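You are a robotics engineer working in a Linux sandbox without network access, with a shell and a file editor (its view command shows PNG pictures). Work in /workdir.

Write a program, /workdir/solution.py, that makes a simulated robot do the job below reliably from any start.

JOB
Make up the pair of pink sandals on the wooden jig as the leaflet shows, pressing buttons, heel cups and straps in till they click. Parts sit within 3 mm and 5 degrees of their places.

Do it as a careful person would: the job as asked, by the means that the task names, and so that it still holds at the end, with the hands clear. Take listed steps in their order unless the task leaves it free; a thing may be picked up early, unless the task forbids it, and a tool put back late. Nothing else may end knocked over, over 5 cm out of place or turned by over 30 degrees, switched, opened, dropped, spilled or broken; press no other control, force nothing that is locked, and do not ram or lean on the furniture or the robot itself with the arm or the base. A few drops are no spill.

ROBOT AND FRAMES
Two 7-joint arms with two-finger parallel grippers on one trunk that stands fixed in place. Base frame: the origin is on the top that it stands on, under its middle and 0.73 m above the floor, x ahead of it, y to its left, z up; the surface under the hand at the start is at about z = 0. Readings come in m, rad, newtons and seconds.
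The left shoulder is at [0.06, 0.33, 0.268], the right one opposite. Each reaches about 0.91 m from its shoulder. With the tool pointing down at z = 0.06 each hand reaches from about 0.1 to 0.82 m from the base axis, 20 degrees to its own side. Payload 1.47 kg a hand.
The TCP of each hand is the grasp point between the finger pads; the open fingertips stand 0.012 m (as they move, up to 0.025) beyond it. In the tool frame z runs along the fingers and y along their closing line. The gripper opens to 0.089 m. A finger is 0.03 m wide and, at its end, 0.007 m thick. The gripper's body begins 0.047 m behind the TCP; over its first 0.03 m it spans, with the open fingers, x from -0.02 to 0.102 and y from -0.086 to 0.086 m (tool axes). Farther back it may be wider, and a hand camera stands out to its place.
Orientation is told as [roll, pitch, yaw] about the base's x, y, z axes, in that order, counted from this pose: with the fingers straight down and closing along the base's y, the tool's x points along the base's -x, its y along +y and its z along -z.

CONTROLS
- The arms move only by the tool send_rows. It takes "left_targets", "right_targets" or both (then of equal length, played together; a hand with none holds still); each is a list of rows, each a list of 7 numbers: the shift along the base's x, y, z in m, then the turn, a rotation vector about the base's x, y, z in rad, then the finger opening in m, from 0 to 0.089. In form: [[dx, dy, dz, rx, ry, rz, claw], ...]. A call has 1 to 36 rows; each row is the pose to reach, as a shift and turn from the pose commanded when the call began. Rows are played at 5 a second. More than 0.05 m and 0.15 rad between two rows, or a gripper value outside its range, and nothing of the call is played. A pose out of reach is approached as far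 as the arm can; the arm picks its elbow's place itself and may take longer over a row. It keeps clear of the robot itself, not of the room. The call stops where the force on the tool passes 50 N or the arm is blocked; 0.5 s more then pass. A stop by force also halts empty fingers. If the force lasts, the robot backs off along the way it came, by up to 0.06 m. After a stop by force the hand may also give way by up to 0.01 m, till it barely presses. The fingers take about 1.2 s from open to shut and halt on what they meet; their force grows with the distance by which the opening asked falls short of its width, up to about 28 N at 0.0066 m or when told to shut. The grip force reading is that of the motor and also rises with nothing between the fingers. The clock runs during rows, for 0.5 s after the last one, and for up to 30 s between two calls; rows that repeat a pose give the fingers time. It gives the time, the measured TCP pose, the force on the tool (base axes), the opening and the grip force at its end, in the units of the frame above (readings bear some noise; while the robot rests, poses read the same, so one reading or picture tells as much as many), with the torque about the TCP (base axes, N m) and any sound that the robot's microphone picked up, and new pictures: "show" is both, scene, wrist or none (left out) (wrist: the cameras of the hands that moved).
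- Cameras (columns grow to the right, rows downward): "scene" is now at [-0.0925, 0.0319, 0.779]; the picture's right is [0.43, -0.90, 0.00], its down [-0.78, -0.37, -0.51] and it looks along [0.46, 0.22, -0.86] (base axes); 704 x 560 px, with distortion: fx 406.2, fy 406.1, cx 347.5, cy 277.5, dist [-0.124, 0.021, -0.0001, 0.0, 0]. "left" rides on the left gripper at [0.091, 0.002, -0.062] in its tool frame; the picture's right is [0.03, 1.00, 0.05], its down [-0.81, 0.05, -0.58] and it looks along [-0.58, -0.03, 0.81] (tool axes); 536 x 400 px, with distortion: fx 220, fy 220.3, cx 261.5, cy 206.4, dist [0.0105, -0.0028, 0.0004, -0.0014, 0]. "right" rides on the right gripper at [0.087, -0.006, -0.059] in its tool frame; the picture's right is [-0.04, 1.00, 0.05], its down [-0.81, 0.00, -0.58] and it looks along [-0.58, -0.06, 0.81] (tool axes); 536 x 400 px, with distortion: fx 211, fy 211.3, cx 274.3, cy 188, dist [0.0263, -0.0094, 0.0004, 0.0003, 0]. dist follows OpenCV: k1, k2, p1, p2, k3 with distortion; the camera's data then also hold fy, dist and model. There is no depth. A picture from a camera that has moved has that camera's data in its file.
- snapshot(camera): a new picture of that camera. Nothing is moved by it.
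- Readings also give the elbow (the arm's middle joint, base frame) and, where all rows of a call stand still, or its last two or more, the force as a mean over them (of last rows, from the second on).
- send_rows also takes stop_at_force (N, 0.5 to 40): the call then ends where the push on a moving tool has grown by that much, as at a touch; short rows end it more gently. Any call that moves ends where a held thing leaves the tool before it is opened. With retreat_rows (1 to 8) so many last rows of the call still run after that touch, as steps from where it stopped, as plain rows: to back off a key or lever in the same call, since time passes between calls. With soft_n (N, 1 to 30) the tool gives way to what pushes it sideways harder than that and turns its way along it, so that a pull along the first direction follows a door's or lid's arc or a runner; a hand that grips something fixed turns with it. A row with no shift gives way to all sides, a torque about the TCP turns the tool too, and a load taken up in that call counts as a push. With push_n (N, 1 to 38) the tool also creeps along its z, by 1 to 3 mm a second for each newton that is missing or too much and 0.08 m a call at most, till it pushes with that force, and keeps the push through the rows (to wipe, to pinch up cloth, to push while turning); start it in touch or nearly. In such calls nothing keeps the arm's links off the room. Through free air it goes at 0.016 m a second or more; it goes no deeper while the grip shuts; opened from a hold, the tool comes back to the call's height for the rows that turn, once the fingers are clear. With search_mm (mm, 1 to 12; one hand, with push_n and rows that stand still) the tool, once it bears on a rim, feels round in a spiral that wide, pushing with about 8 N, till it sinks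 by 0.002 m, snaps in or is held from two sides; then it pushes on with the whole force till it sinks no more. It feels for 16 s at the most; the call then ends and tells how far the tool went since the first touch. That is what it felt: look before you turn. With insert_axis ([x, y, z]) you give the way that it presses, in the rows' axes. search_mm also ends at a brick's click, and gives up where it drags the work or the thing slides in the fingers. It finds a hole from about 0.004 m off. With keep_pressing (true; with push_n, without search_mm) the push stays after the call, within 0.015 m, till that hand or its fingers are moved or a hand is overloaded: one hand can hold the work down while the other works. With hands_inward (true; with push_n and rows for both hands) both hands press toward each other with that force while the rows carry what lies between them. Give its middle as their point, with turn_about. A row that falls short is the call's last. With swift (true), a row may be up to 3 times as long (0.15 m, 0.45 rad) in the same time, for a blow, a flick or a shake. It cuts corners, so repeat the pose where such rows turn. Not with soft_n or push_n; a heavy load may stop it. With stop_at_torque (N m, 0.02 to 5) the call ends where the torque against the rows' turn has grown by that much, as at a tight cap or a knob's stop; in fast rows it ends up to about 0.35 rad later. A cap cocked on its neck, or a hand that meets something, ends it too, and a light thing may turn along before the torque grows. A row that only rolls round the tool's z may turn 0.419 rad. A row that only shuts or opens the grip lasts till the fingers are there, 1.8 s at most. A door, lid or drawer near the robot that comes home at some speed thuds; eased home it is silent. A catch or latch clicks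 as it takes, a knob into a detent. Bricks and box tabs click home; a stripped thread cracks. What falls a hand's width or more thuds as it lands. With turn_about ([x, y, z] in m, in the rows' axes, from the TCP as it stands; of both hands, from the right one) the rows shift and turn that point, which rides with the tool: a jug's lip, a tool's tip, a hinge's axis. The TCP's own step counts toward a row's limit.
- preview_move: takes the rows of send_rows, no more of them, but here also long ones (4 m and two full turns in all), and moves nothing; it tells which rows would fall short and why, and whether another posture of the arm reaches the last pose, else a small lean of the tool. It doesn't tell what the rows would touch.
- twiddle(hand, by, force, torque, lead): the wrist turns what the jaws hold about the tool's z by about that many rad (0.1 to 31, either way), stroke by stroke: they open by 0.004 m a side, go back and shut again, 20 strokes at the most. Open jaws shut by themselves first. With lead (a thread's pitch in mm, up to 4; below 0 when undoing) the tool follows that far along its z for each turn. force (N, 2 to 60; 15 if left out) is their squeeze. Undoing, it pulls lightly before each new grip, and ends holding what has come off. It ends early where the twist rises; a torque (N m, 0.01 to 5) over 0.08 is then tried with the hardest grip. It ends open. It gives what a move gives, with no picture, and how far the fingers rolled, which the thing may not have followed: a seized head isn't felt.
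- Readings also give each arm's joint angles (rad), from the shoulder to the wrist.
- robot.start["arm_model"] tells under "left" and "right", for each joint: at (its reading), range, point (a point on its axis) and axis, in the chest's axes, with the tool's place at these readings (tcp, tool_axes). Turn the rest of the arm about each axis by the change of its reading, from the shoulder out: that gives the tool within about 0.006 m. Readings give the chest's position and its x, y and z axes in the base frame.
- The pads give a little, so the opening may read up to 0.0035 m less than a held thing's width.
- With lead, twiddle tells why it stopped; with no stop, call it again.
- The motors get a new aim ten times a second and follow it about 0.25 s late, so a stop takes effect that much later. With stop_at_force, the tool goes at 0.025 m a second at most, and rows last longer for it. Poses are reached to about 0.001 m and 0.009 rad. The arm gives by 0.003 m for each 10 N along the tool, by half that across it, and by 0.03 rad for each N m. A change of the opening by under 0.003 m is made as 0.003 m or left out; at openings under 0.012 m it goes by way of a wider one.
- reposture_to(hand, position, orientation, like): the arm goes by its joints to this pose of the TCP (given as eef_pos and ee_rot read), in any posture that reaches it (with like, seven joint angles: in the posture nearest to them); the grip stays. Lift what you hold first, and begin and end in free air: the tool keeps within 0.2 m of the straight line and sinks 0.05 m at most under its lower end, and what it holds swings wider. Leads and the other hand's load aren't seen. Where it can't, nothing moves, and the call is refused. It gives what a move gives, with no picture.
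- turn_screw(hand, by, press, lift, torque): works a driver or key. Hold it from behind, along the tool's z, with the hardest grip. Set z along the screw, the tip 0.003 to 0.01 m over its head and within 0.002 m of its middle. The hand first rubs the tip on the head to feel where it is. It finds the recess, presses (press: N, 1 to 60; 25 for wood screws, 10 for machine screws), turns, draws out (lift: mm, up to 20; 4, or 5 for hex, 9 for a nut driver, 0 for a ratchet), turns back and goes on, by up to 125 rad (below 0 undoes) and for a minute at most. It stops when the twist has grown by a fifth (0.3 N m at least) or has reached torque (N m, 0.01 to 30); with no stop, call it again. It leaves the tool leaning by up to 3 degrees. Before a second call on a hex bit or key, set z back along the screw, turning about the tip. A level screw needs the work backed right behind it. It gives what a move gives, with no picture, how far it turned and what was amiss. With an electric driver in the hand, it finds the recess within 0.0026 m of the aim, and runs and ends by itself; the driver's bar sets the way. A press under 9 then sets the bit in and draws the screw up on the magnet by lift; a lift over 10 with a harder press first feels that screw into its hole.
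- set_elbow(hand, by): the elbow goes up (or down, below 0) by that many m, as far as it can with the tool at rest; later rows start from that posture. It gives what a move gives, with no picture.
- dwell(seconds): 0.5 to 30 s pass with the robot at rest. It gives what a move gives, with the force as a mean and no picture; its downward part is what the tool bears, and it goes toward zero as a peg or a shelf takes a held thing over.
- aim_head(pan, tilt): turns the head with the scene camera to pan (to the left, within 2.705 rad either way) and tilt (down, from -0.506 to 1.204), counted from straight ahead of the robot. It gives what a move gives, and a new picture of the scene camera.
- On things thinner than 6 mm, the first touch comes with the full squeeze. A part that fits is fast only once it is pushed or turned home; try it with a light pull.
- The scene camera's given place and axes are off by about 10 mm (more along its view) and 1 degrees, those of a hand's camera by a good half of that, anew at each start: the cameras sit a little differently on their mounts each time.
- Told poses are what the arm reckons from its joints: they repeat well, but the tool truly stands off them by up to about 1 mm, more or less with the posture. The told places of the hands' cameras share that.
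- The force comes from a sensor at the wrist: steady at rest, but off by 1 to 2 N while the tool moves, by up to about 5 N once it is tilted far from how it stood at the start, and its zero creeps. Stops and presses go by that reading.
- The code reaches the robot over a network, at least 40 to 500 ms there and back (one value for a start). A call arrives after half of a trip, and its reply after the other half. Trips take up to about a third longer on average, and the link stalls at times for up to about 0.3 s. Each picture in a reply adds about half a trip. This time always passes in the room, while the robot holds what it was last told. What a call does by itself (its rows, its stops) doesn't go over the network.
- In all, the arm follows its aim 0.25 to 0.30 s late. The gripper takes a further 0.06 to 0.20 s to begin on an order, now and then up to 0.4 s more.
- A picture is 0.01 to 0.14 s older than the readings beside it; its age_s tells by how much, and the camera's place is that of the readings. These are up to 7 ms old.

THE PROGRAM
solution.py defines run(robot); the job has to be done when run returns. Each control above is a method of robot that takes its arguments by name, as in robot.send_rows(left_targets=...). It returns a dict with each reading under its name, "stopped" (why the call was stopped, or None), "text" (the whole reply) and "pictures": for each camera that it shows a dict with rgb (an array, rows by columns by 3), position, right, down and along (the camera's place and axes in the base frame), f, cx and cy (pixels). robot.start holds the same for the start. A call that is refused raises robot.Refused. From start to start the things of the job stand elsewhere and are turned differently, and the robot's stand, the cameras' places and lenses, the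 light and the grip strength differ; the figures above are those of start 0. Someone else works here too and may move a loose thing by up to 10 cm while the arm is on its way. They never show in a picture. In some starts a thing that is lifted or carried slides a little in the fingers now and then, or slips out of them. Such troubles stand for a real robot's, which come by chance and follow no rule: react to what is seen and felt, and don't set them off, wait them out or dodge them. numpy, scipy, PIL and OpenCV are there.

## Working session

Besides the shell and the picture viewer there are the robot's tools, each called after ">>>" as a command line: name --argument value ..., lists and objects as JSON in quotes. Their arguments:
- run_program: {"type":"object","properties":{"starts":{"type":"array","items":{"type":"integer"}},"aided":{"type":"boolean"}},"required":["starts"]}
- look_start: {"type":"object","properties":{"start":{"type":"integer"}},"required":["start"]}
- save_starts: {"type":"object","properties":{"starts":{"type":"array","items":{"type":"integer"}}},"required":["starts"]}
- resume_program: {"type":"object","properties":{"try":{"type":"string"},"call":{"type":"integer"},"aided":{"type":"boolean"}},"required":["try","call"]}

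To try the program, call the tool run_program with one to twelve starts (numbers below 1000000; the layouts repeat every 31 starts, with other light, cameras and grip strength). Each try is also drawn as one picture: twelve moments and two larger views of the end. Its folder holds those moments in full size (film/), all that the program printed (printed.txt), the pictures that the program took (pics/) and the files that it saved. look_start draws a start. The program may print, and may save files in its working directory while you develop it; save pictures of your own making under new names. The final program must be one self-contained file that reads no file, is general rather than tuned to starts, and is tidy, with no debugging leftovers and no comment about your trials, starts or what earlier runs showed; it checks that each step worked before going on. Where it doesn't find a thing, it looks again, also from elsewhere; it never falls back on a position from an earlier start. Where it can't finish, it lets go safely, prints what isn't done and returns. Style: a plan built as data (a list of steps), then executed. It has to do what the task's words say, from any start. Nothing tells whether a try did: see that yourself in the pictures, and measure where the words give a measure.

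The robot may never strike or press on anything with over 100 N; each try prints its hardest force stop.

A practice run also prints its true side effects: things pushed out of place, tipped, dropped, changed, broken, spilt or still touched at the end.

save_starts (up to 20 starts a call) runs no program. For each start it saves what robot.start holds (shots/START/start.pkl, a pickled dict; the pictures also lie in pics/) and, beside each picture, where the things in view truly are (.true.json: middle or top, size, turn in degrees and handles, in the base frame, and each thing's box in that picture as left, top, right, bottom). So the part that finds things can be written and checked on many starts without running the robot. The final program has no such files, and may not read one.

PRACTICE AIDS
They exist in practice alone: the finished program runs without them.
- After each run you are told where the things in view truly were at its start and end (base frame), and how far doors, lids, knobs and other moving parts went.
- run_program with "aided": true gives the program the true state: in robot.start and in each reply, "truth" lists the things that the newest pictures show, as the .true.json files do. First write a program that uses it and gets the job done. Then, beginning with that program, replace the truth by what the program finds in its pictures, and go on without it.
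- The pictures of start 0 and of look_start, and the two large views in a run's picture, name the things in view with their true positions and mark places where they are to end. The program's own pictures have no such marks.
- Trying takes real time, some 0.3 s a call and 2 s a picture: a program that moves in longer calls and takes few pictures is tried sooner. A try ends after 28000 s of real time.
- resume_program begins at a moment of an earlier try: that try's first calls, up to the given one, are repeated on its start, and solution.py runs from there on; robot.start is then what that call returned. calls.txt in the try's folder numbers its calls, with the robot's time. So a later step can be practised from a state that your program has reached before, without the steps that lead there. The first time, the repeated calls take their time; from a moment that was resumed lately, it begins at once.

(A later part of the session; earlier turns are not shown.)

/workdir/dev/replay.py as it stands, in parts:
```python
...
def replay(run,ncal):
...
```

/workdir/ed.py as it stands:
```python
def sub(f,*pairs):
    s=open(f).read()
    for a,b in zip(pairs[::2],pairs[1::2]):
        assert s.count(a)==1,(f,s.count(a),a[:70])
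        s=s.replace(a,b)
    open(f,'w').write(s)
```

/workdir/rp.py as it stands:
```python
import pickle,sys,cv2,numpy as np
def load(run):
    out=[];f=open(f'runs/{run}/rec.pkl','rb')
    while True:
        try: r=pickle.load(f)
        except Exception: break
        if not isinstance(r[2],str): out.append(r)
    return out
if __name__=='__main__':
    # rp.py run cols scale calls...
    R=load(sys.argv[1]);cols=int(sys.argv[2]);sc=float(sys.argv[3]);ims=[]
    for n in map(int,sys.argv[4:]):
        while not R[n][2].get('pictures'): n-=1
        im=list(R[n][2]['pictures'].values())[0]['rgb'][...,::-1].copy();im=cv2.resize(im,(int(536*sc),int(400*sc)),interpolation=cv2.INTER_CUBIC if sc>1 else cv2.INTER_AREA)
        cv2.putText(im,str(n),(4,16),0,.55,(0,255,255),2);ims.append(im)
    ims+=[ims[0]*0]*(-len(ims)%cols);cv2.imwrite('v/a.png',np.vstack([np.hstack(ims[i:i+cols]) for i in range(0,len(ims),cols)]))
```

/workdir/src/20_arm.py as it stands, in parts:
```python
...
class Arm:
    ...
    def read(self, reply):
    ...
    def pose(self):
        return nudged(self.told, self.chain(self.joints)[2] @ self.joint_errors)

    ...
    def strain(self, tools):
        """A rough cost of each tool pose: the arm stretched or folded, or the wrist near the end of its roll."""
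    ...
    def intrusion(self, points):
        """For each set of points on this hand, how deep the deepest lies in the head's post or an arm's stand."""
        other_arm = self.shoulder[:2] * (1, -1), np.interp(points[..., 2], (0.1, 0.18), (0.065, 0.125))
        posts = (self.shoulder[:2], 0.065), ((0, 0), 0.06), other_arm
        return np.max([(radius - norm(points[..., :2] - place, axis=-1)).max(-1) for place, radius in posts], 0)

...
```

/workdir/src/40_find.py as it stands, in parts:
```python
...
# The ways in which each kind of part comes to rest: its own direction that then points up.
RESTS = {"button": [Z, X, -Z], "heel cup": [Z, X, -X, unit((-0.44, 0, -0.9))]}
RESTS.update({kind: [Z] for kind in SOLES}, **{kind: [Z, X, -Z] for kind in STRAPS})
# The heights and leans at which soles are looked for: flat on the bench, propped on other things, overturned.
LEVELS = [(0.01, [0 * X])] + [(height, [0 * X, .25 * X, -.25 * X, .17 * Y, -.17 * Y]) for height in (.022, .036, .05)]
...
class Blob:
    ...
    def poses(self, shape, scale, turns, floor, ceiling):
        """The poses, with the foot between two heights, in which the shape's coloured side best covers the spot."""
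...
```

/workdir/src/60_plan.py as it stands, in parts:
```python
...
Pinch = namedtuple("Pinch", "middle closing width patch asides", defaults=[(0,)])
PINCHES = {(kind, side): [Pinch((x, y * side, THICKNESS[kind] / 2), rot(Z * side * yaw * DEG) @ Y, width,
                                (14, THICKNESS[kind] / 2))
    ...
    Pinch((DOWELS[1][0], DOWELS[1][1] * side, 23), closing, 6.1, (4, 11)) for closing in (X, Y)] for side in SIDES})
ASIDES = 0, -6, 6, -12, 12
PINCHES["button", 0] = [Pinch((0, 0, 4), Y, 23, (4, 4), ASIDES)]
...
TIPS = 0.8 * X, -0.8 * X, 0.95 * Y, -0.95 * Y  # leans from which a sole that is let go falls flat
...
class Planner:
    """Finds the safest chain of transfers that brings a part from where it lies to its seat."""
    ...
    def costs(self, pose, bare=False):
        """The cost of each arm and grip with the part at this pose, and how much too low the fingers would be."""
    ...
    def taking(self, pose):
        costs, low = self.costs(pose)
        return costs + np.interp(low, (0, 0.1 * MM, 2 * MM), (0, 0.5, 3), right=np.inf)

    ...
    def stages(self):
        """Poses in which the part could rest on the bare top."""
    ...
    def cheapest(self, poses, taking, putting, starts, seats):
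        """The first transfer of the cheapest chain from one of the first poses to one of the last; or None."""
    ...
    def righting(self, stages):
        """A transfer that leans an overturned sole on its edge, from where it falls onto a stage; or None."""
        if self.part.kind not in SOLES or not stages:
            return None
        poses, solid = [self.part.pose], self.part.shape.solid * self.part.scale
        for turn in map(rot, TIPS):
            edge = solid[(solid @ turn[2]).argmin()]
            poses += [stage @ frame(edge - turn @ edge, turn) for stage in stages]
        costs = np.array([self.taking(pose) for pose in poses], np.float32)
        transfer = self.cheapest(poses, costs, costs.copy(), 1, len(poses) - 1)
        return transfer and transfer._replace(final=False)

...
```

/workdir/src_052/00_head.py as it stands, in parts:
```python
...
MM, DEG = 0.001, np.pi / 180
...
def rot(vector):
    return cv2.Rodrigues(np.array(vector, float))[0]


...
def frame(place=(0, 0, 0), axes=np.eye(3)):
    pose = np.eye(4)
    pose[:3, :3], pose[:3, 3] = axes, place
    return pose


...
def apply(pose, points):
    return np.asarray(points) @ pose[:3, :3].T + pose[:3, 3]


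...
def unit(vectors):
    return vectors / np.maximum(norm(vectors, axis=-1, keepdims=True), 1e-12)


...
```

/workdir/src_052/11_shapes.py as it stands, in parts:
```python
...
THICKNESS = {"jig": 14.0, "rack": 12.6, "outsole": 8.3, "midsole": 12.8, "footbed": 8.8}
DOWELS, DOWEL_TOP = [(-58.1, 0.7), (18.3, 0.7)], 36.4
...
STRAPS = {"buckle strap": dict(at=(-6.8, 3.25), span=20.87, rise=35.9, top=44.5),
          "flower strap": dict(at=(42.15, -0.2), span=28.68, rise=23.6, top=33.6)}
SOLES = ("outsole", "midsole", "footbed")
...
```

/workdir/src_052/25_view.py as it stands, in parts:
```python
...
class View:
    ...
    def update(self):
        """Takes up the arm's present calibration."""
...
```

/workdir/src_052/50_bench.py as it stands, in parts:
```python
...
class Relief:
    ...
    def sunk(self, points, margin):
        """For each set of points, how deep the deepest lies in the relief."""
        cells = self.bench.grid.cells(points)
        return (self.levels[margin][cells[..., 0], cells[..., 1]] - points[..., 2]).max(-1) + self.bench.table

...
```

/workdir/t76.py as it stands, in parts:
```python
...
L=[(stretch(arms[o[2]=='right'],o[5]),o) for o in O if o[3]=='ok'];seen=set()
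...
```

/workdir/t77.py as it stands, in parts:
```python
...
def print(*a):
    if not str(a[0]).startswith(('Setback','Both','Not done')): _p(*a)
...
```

```bash
cd /workdir && export OMP_NUM_THREADS=1; cat > t83.py <<'E'
exec(open('dev/replay.py').read())
def note(*a,**k): pass
bench,arms,part,seat,mis=pickle.load(open('/tmp/stuck110.pkl','rb'))
for p in bench.parts:
    if p.kind in SOLES[1:] and p.side<0:
        p.pose=p.pose@frame(Z*THICKNESS[p.kind]*MM*p.scale,rot(X*np.pi));P=Planner(bench,arms,p,[]);G=P.grips
        t=P.taking(p.pose).min(0)+G.costs;T=p.pose@G.poses;lean=(np.arccos(-T[:,2,2].clip(-1,1))/DEG).round()
        c,low=P.costs(p.pose)
        print(p.kind,[(l,round(t[lean==l].min(),1),round(low[lean==l].min()*1000,1),round(c.min(0)[lean==l].min(),1)) for l in (0,15,30,45,60)])
E
python t83.py; cat dev/resume*.py 2>/dev/null | head -40; ls dev
```

```text
midsole [(0, np.float64(1.1), np.float32(0.0), np.float32(0.0)), (15, np.float64(1.5), np.float32(0.0), np.float32(0.0)), (30, np.float64(1.9), np.float32(0.0), np.float32(0.1)), (45, np.float64(inf), np.float32(2.2), np.float32(0.2)), (60, np.float64(inf), np.float32(5.4), np.float32(0.6))]
footbed [(0, np.float64(1.1), np.float32(0.0), np.float32(0.0)), (15, np.float64(1.6), np.float32(0.0), np.float32(0.0)), (30, np.float64(3.5), np.float32(0.9), np.float32(0.1)), (45, np.float64(inf), np.float32(4.4), np.float32(0.2)), (60, np.float64(inf), np.float32(5.3), np.float32(0.6))]
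again.py
bench14.pkl
bench17.pkl
cyc.py
cyc2.py
cyc3.py
cyc4.py
cyc5.py
data.py
full.py
held.py
mech.py
mech2.py
near.py
probe.py
rec.py
replay.py
survey.py
wig.py
```

```bash
cd /workdir && export OMP_NUM_THREADS=1; python - <<'E'
s=open('src/60_plan.py').read()
a=s.index('PINCHES = {(kind, side)');b=s.index('ASIDES = ')
s=s[:a].rstrip('\n')+'''


def sole_pinches(kind, side):
    """Across the waist, the ball or the heel, by the faces at either rim, and by a dowel."""
    half = THICKNESS[kind] / 2
    across = (-23, 2.6, 2.7, 54.8, 14), (36, 0, 0, 70.4, 14), (-45, 1.5, 3, 54.3, 14), (-58, 0.9, 0, 54.2, 6)
    pinches = [Pinch((x, y * side, half), rot(Z * side * yaw * DEG) @ Y, width, (length, half))
               for x, y, yaw, width, length in across]
    pinches += [Pinch((-6, y * side, half), Z, 2 * half, (9, 14)) for y in (21.5, -15)]
    x, y = DOWELS[1]
    return pinches + [Pinch((x, y * side, 23), closing, 6.1, (4, 11)) for closing in (X, Y) if kind == "outsole"]


PINCHES = {key: sole_pinches(*key) for key in itertools.product(SOLES, SIDES)}
'''+s[b:]
open('src/60_plan.py','w').write(s)
E
python t83.py; python t82.py
```

```text
midsole [(0, np.float64(1.1), np.float32(0.0), np.float32(0.0)), (15, np.float64(1.5), np.float32(0.0), np.float32(0.0)), (30, np.float64(1.9), np.float32(0.0), np.float32(0.1)), (45, np.float64(inf), np.float32(2.2), np.float32(0.2)), (60, np.float64(inf), np.float32(5.4), np.float32(0.6))]
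footbed [(0, np.float64(1.1), np.float32(0.0), np.float32(0.0)), (15, np.float64(1.6), np.float32(0.0), np.float32(0.0)), (30, np.float64(3.5), np.float32(0.9), np.float32(0.1)), (45, np.float64(inf), np.float32(4.4), np.float32(0.2)), (60, np.float64(inf), np.float32(5.3), np.float32(0.6))]
outsole left 2.59 9 [-6.28 39.89  4.34] z [ 0.09  0.77 -0.63] x [ 0.99 -0.11 -0.  ] -> [0.25 0.44 0.06] [-0.6  -0.35 -0.72] [ 0.5  -0.87 -0.  ] [0.   0.72 0.7 ] 1s
NONE
NONE
NONE
NONE
('outsole', 1) 676 132; ('midsole', 1) 588 128; ('footbed', 1) 616 140; ('buckle strap', 0) 2004 1164; ('flower strap', 0) 1612 1136; ('heel cup', 0) 1624 1176; ('button', 0) 960 960; 
```

```bash
cd /workdir && export OMP_NUM_THREADS=1; python - <<'E'
from ed import sub
sub('src/60_plan.py','''    across = (-23, 2.6, 2.7, 54.8, 14), (36, 0, 0, 70.4, 14), (-45, 1.5, 3, 54.3, 14), (-58, 0.9, 0, 54.2, 6)
    pinches = [Pinch((x, y * side, half), rot(Z * side * yaw * DEG) @ Y, width, (length, half))
               for x, y, yaw, width, length in across]
''','''    pinches = [Pinch((x, y * side, half), rot(Z * side * yaw * DEG) @ Y, width, (14, half))
               for x, y, yaw, width in ((-23, 2.6, 2.7, 54.8), (36, 0, 0, 70.4), (-45, 1.5, 3, 54.3))]
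    pinches += [Pinch((-58, 0.9 * side, half), Y, 54.2, (6, half), (-13, -9, 9, 13))]
''')
E
python t83.py; python t82.py
```

```text
midsole [(0, np.float64(1.1), np.float32(0.0), np.float32(0.0)), (15, np.float64(1.5), np.float32(0.0), np.float32(0.0)), (30, np.float64(1.9), np.float32(0.0), np.float32(0.1)), (45, np.float64(2.3), np.float32(0.0), np.float32(0.2)), (60, np.float64(2.5), np.float32(0.0), np.float32(0.6))]
footbed [(0, np.float64(1.1), np.float32(0.0), np.float32(0.0)), (15, np.float64(1.6), np.float32(0.0), np.float32(0.0)), (30, np.float64(2.3), np.float32(0.0), np.float32(0.1)), (45, np.float64(2.4), np.float32(0.0), np.float32(0.2)), (60, np.float64(2.7), np.float32(0.0), np.float32(0.5))]
outsole left 2.59 9 [-6.28 39.89  4.34] z [ 0.09  0.77 -0.63] x [ 0.99 -0.11 -0.  ] -> [0.25 0.44 0.06] [-0.6  -0.35 -0.72] [ 0.5  -0.87 -0.  ] [0.   0.72 0.7 ] 1s
NONE
NONE
NONE
NONE
('outsole', 1) 942 132; ('midsole', 1) 878 128; ('footbed', 1) 888 140; ('buckle strap', 0) 2004 1164; ('flower strap', 0) 1612 1136; ('heel cup', 0) 1624 1176; ('button', 0) 960 960; 
```

```bash
cd /workdir && export OMP_NUM_THREADS=1; cat > t83.py <<'E'
exec(open('dev/replay.py').read())
def note(*a,**k): pass
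bench,arms,part,seat,mis=pickle.load(open('/tmp/stuck110.pkl','rb'))
p=[p for p in bench.parts if p.kind=='midsole'][0]
p.pose=p.pose@frame(Z*THICKNESS[p.kind]*MM*p.scale,rot(X*np.pi));P=Planner(bench,arms,p,[]);G=P.grips
ch=P.cheapest
def c2(poses,taking,putting,a,b):
    tot=taking[0]+putting[1:].min(0)+G.costs;print(len(poses),np.isfinite(tot).sum(),tot.min())
    return ch(poses,taking,putting,a,b)
P.cheapest=c2;aw=P.awkwardness;L=[]
def a2(arm,tool):
    r=aw(arm,tool);L.append((arm.name,tool[:3,3],tool[:3,2],r));return r
P.awkwardness=a2
print(P.righting(P.stages()) is not None,len(L))
for l in L[:6]: print(*l)
E
python t83.py
```

```text
45 0 inf
False 0
```

```bash
cd /workdir && export OMP_NUM_THREADS=1; cat >> t83.py <<'E'
t=P.taking(p.pose).min(0);T=p.pose@G.poses
for g in np.flatnonzero(np.isfinite(t)&(T[:,2,2]>-.6)): print(G.poses[g][:3,3]*1000,G.poses[g][:3,2],T[g,2,0].round(2),t[g])
g=np.flatnonzero((abs(G.poses[:,0,2]-.866)<.01)&(G.poses[:,2,2]>0)&(T[:,2,0]>0));c,low=P.costs(p.pose);g=g[low[g]<.001]
print(p.middle,p.pose[:3,0],low[g]*1000,c[:,g],P.relief.sunk(apply(p.pose,G.bodies[g]),NEAR),[(a.strain(T[g]),a.intrusion(apply(p.pose,G.bodies[g]))) for a in arms])
E
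python t83.py
```

```text
45 0 inf
False 0
[-54.48  -0.94 -11.91] [-0.87  0.    0.5 ] 0.87 0.6982391476631165
[-48.68  -0.94 -10.64] [-0.87  0.    0.5 ] 0.87 2.3536212516850545
[-50.68  -0.94 -14.1 ] [-0.87  0.    0.5 ] 0.87 0.6310411691665649
[-44.87  -0.94 -12.84] [-0.87  0.    0.5 ] 0.87 0.6627294421195984
[-46.87  -0.94 -16.3 ] [-0.87  0.    0.5 ] 0.87 0.5839695930480957
[0.37 0.68 0.  ] [-0.97  0.24  0.  ] [0.   0.97 0.   0.   0.  ] [[inf inf inf inf inf]
 [inf inf inf inf inf]] [0.01 0.02 0.01 0.02 0.02] [(array([0.23, 0.26, 0.24, 0.27, 0.26]), array([-0.39, -0.39, -0.39, -0.39, -0.39])), (array([inf, inf, inf, inf, inf]), array([-0.37, -0.38, -0.37, -0.38, -0.38]))]
```

```bash
cd /workdir && export OMP_NUM_THREADS=1; python - <<'E'
from ed import sub
sub('src/60_plan.py','''        if self.part.kind not in SOLES or not stages:
            return None
        poses, solid = [self.part.pose], self.part.shape.solid * self.part.scale
        for turn in map(rot, TIPS):
            edge = solid[(solid @ turn[2]).argmin()]
            poses += [stage @ frame(edge - turn @ edge, turn) for stage in stages]
        costs = np.array([self.taking(pose) for pose in poses], np.float32)
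        transfer = self.cheapest(poses, costs, costs.copy(), 1, len(poses) - 1)
''','''        leaning, solid = [], self.part.shape.solid * self.part.scale
        for turn in map(rot, TIPS):
            edge = solid[(solid @ turn[2]).argmin()]
            leaning += [stage @ frame(edge - turn @ edge, turn) for stage in stages if stage[2, 2] > 0]
        if self.part.kind not in SOLES or not leaning:
            return None
        poses = [self.part.pose] + stages + leaning
        costs = np.array([self.taking(pose) for pose in poses], np.float32)
        transfer = self.cheapest(poses, costs, costs.copy(), 1, len(leaning))
''')
sub('src/40_find.py','''RESTS = {"button": [Z, X, -Z], "heel cup": [Z, X, -X, unit((-0.44, 0, -0.9))]}
RESTS.update({kind: [Z] for kind in SOLES}, **{kind: [Z, X, -Z] for kind in STRAPS})
''','''RESTS = {"outsole": [Z], "midsole": [Z, -Z], "footbed": [Z, -Z], "heel cup": [Z, X, -X, unit((-0.44, 0, -0.9))],
         **dict.fromkeys(("button", *STRAPS), [Z, X, -Z])}
''')
E
python t82.py | cut -c1-200
```

```text
outsole left 2.59 9 [-6.28 39.89  4.34] z [ 0.09  0.77 -0.63] x [ 0.99 -0.11 -0.  ] -> [0.25 0.44 0.06] [-0.6  -0.35 -0.72] [ 0.5  -0.87 -0.  ] [0.   0.72 0.7 ] 1s
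midsole left 4.07 57 [-24.07  -2.72  -9.96] z [-0. -0. -1.] x [-0.98  0.19  0.  ] -> [0.4  0.62 0.02] [ 0.  0. -1.] [ 0.54 -0.84  0.  ] [-0.  0. -1.] 3s
footbed left 4.73 57 [-24.07   2.72 -14.15] z [-0.  0. -1.] x [ 0.96 -0.27 -0.  ] -> [0.22 0.61 0.02] [-0. -0. -1.] [ 0.84 -0.54  0.  ] [-0.  0. -1.] 3s
footbed right 4.47 57 [-24.07  -2.72 -14.15] z [-0. -0. -1.] x [-1.   -0.04  0.  ] -> [0.17 0.09 0.02] [ 0. -0. -1.] [ 1.    0.05 -0.  ] [-0.  0. -1.] 2s
midsole left 4.65 57 [-24.07   2.72  -9.96] z [-0.  0. -1.] x [ 0.99 -0.14 -0.  ] -> [0.22 0.61 0.02] [-0. -0. -1.] [ 0.84 -0.54  0.  ] [-0.  0. -1.] 1s
('outsole', 1) 942 132; ('midsole', 1) 878 128; ('footbed', 1) 888 140; ('buckle strap', 0) 2004 1164; ('flower strap', 0) 1612 1136; ('heel cup', 0) 1624 1176; ('button', 0) 960 960; 
```

```bash
cd /workdir && head -30 dev/cyc5.py | cut -c1-220; cat mk.sh; tail -32 runs/053_start139/solution.py | cut -c1-200
```

```text
import numpy as np
np.set_printoptions(suppress=True, precision=1)
def run(robot):
    def go(a, c, **k): return robot.send_rows(left_targets=[[*map(float, p), c] for p in a], **k)
    Z = np.array([0, 0, 1., 0, 0, 0]); up = np.array([.0065,-.0055,.0165,-.019,-.02,0]); home=np.array(robot.start['left_eef_pos']); c=.015
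    for n,k in enumerate((1,1,1,.6,-3.2)+(3.2,-3.2)*8):
        r = go([-up * k / 8,-up * k / 4], c)
        if n<7 or n>18 or r['stopped']: print(n,(r['left_eef_pos'] - home) * 1000, r['left_ft_force'], r['left_width'], r.get('heard'), r['stopped'])
        if r['stopped']: break
    r = go([0*Z], .035); r = go([.03 * Z], .035)
{ echo "SEED=$1; PHASES=$2; UP=[.008,-.007,.021,-.019,-.02,0]; HOME=[.2938,.1071,.0796]"; cat dev/cyc3.py; } > solution.py
import cv2,numpy as np
def run(robot):
    r=robot.send_rows(left_targets=[[0.005033082288840085, -0.01789390676304703, 0.020440299053525103, 0.001842342123856106, 0.00013073261672504885, -0.1310683177337373, 0.04639519360534665], [-0.0025
    print(r["stopped"],r["left_ft_force"],r["left_wrist_torque"],r["left_ee_rot"])
    a=r["pictures"]["scene"]["rgb"];b=cv2.resize(r["pictures"]["left"]["rgb"],(750,560))
    cv2.imwrite("x.png",np.hstack([a,b])[...,::-1])
```

```bash
cd /workdir && wc -l src/* && ls runs | tail -20
```

```text
    82 src/00_head.py
    69 src/10_mesh.py
   136 src/11_shapes.py
   268 src/20_arm.py
   175 src/25_view.py
   131 src/30_fit.py
   281 src/40_find.py
   143 src/50_bench.py
   245 src/60_plan.py
   478 src/70_work.py
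    50 src/90_run.py
  2058 total
052_start158
052_start159
052_start160
052_start161
052_start162
052_start163
052_start182
053_start139
054_start139
054_start161
054_start166
054_start167
054_start168
054_start169
054_start172
054_start173
054_start174
054_start175
054_start177
054_start178
```

```bash
cd /workdir && cat build.py dev/rec.py dev/full.py && cat src/90_run*
```

```text
import glob,sys
# build.py [-n MAXPREFIX] [dev files...]
a=sys.argv[1:]; top='99'
if a[:1]==['-n']: top=a[1]; a=a[2:]
s=''.join(open(f).read() for f in sorted(glob.glob('src/*.py')) if f[4:6]<=top).rstrip('\n')+'\n'
for f in a: s+='\n\n'+open(f).read()
open('solution.py','w').write(s); compile(s,'solution.py','exec'); print(s.count('\n'),'lines')
import dis,builtins,types
def walk(c):
    yield c
    for k in c.co_consts:
        if isinstance(k,types.CodeType): yield from walk(k)
code=compile(s,'solution.py','exec'); g={'__name__':'x'}; exec(code,g)
miss={i.argval for c in walk(code) for i in dis.get_instructions(c) if i.opname=='LOAD_GLOBAL' and i.argval not in g and not hasattr(builtins,i.argval)}
print('UNDEFINED',miss) if miss else print('names ok', 'run' in g)
import pickle, time, traceback
np.set_printoptions(suppress=True, precision=2, linewidth=200)
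LOG = open('log.txt', 'w')
def log(*a):
    print(f'[{Rec.n} t{Rec.t:.0f}]', *a, file=LOG, flush=True)
class Rec:
    n = 0; t = 0
    def __init__(s, r):
        s.r = r; s.start = r.start; s.Refused = r.Refused; s.f = open('rec.pkl', 'wb'); pickle.dump(('start', {}, dict(r.start)), s.f); Rec.truth = r.start.get('truth'); Rec.last = r.start
    def __getattr__(s, name):
        def call(**kw):
            try: r = getattr(s.r, name)(**kw)
            except s.r.Refused as e:
                pickle.dump((name, kw, str(e)), s.f); log('REFUSED', name, str(e)); raise
            Rec.n += 1; Rec.t = r.get('t', Rec.t); pickle.dump((name, kw, dict(r)), s.f); s.f.flush()
            if r.get('pictures'): Rec.truth = r.get('truth')
            if 't' in r:
                Rec.last = r
                extra = [l for l in r['text'].split('\n') if not l.startswith(('t:', 'left_', 'right_', 'chest', 'head', 'stops so', 'left joints', 'right joints'))]
                if extra: log('  >', ' | '.join(extra)[:260])
            elif name == 'preview_move' and 'short' in r['text']: log('  >', r['text'][:200])
            return r
        return call
import sys
def note(*a, part=None, pose=None):
    a = [round(float(x), 3) if isinstance(x, (float, np.floating)) else x for x in a]
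    if part is not None and Rec.truth:
        m = apply(pose, part.shape.middle * part.scale); K = [k for k in Rec.truth if part.kind in k['name']]
        if K: k = min(K, key=lambda k: norm(k['centre'] - m)); a += ['vs truth', (m - k['centre']) * 1000, k['tilt']]
    log(*a)
_print, _run = print, run
def print(*a, **k):
    if k: return _print(*a, **k)
    log('PRINT', *a)
    if sys.exc_info()[0] not in (None, Setback): log(traceback.format_exc()[-700:])
    if not str(a[0]).startswith(('Setback', '  ')): _print(str(a[0])[:100])
def run(robot):
    t = time.time()
    try: _run(Rec(robot))
    except Exception: log(traceback.format_exc()); raise
    finally: log('real', time.time() - t, 'cpu', time.process_time())
# ---------------------------------------------------------------- the plan

Step = namedtuple("Step", "action seat")

# The leaflet, picture by picture: the part, the layers that it goes on, and its places on the left sandal.
LEAFLET = [("outsole", ["jig"], [(0, SANDAL_OFFSET)]),
           ("midsole", ["outsole"], [(0, 0)]),
           ("footbed", ["outsole", "midsole"], [(0, 0)]),
           ("button", ["footbed"], DOWELS),
           ("heel cup", ["footbed"], DOWELS[:1]),
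           ("buckle strap", ["footbed"], [STRAPS["buckle strap"]["at"]]),
           ("flower strap", ["footbed"], [STRAPS["flower strap"]["at"]])]
PLAN = [Step(action, Seat(kind, sandal, layers[0], (*place, sum(THICKNESS[layer] for layer in layers))))
        for kind, layers, places in LEAFLET for sandal in SIDES for place in places
        for action in (["place"] if kind in SOLES else ["place", "press"])]
ATTEMPTS = 15


def describe(step):
    return f"{step.action} the {step.seat.kind} of the {'left' if step.seat.sandal == LEFT else 'right'} sandal"


def open_steps(bench):
    """The steps of the plan that are still to do."""
    parts = {part.seat: part for part in bench.parts} if bench else {}
    return [step for step in PLAN if step.seat not in parts or (step.action == "press" and not parts[step.seat].clicked)]


def run(robot):
    maker, attempts = Maker(robot), Counter()

    def attempt(action, *arguments):
        try:
            action(*arguments)
        except (Setback, robot.Refused, ValueError, IndexError, cv2.error) as setback:
            print(f"Setback: {setback}")
            return False
        return True

    while (steps := open_steps(maker.bench)) and attempts[steps[0]] < ATTEMPTS:
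        attempts[steps[0]] += 1
        note("=====", describe(steps[0]))
        if maker.bench is None or attempts[steps[0]] % 6 == 0:
            attempt(maker.survey)
        elif not attempt(getattr(maker, steps[0].action), steps[0].seat):
            for remedy in (maker.put_back, maker.let_go, maker.seek_strays):
                attempt(remedy)
    for arm in maker.arms:
        attempt(maker.park, arm)
    print("Not done: " + "; ".join(map(describe, steps)) if steps else "Both sandals are made up.")
```

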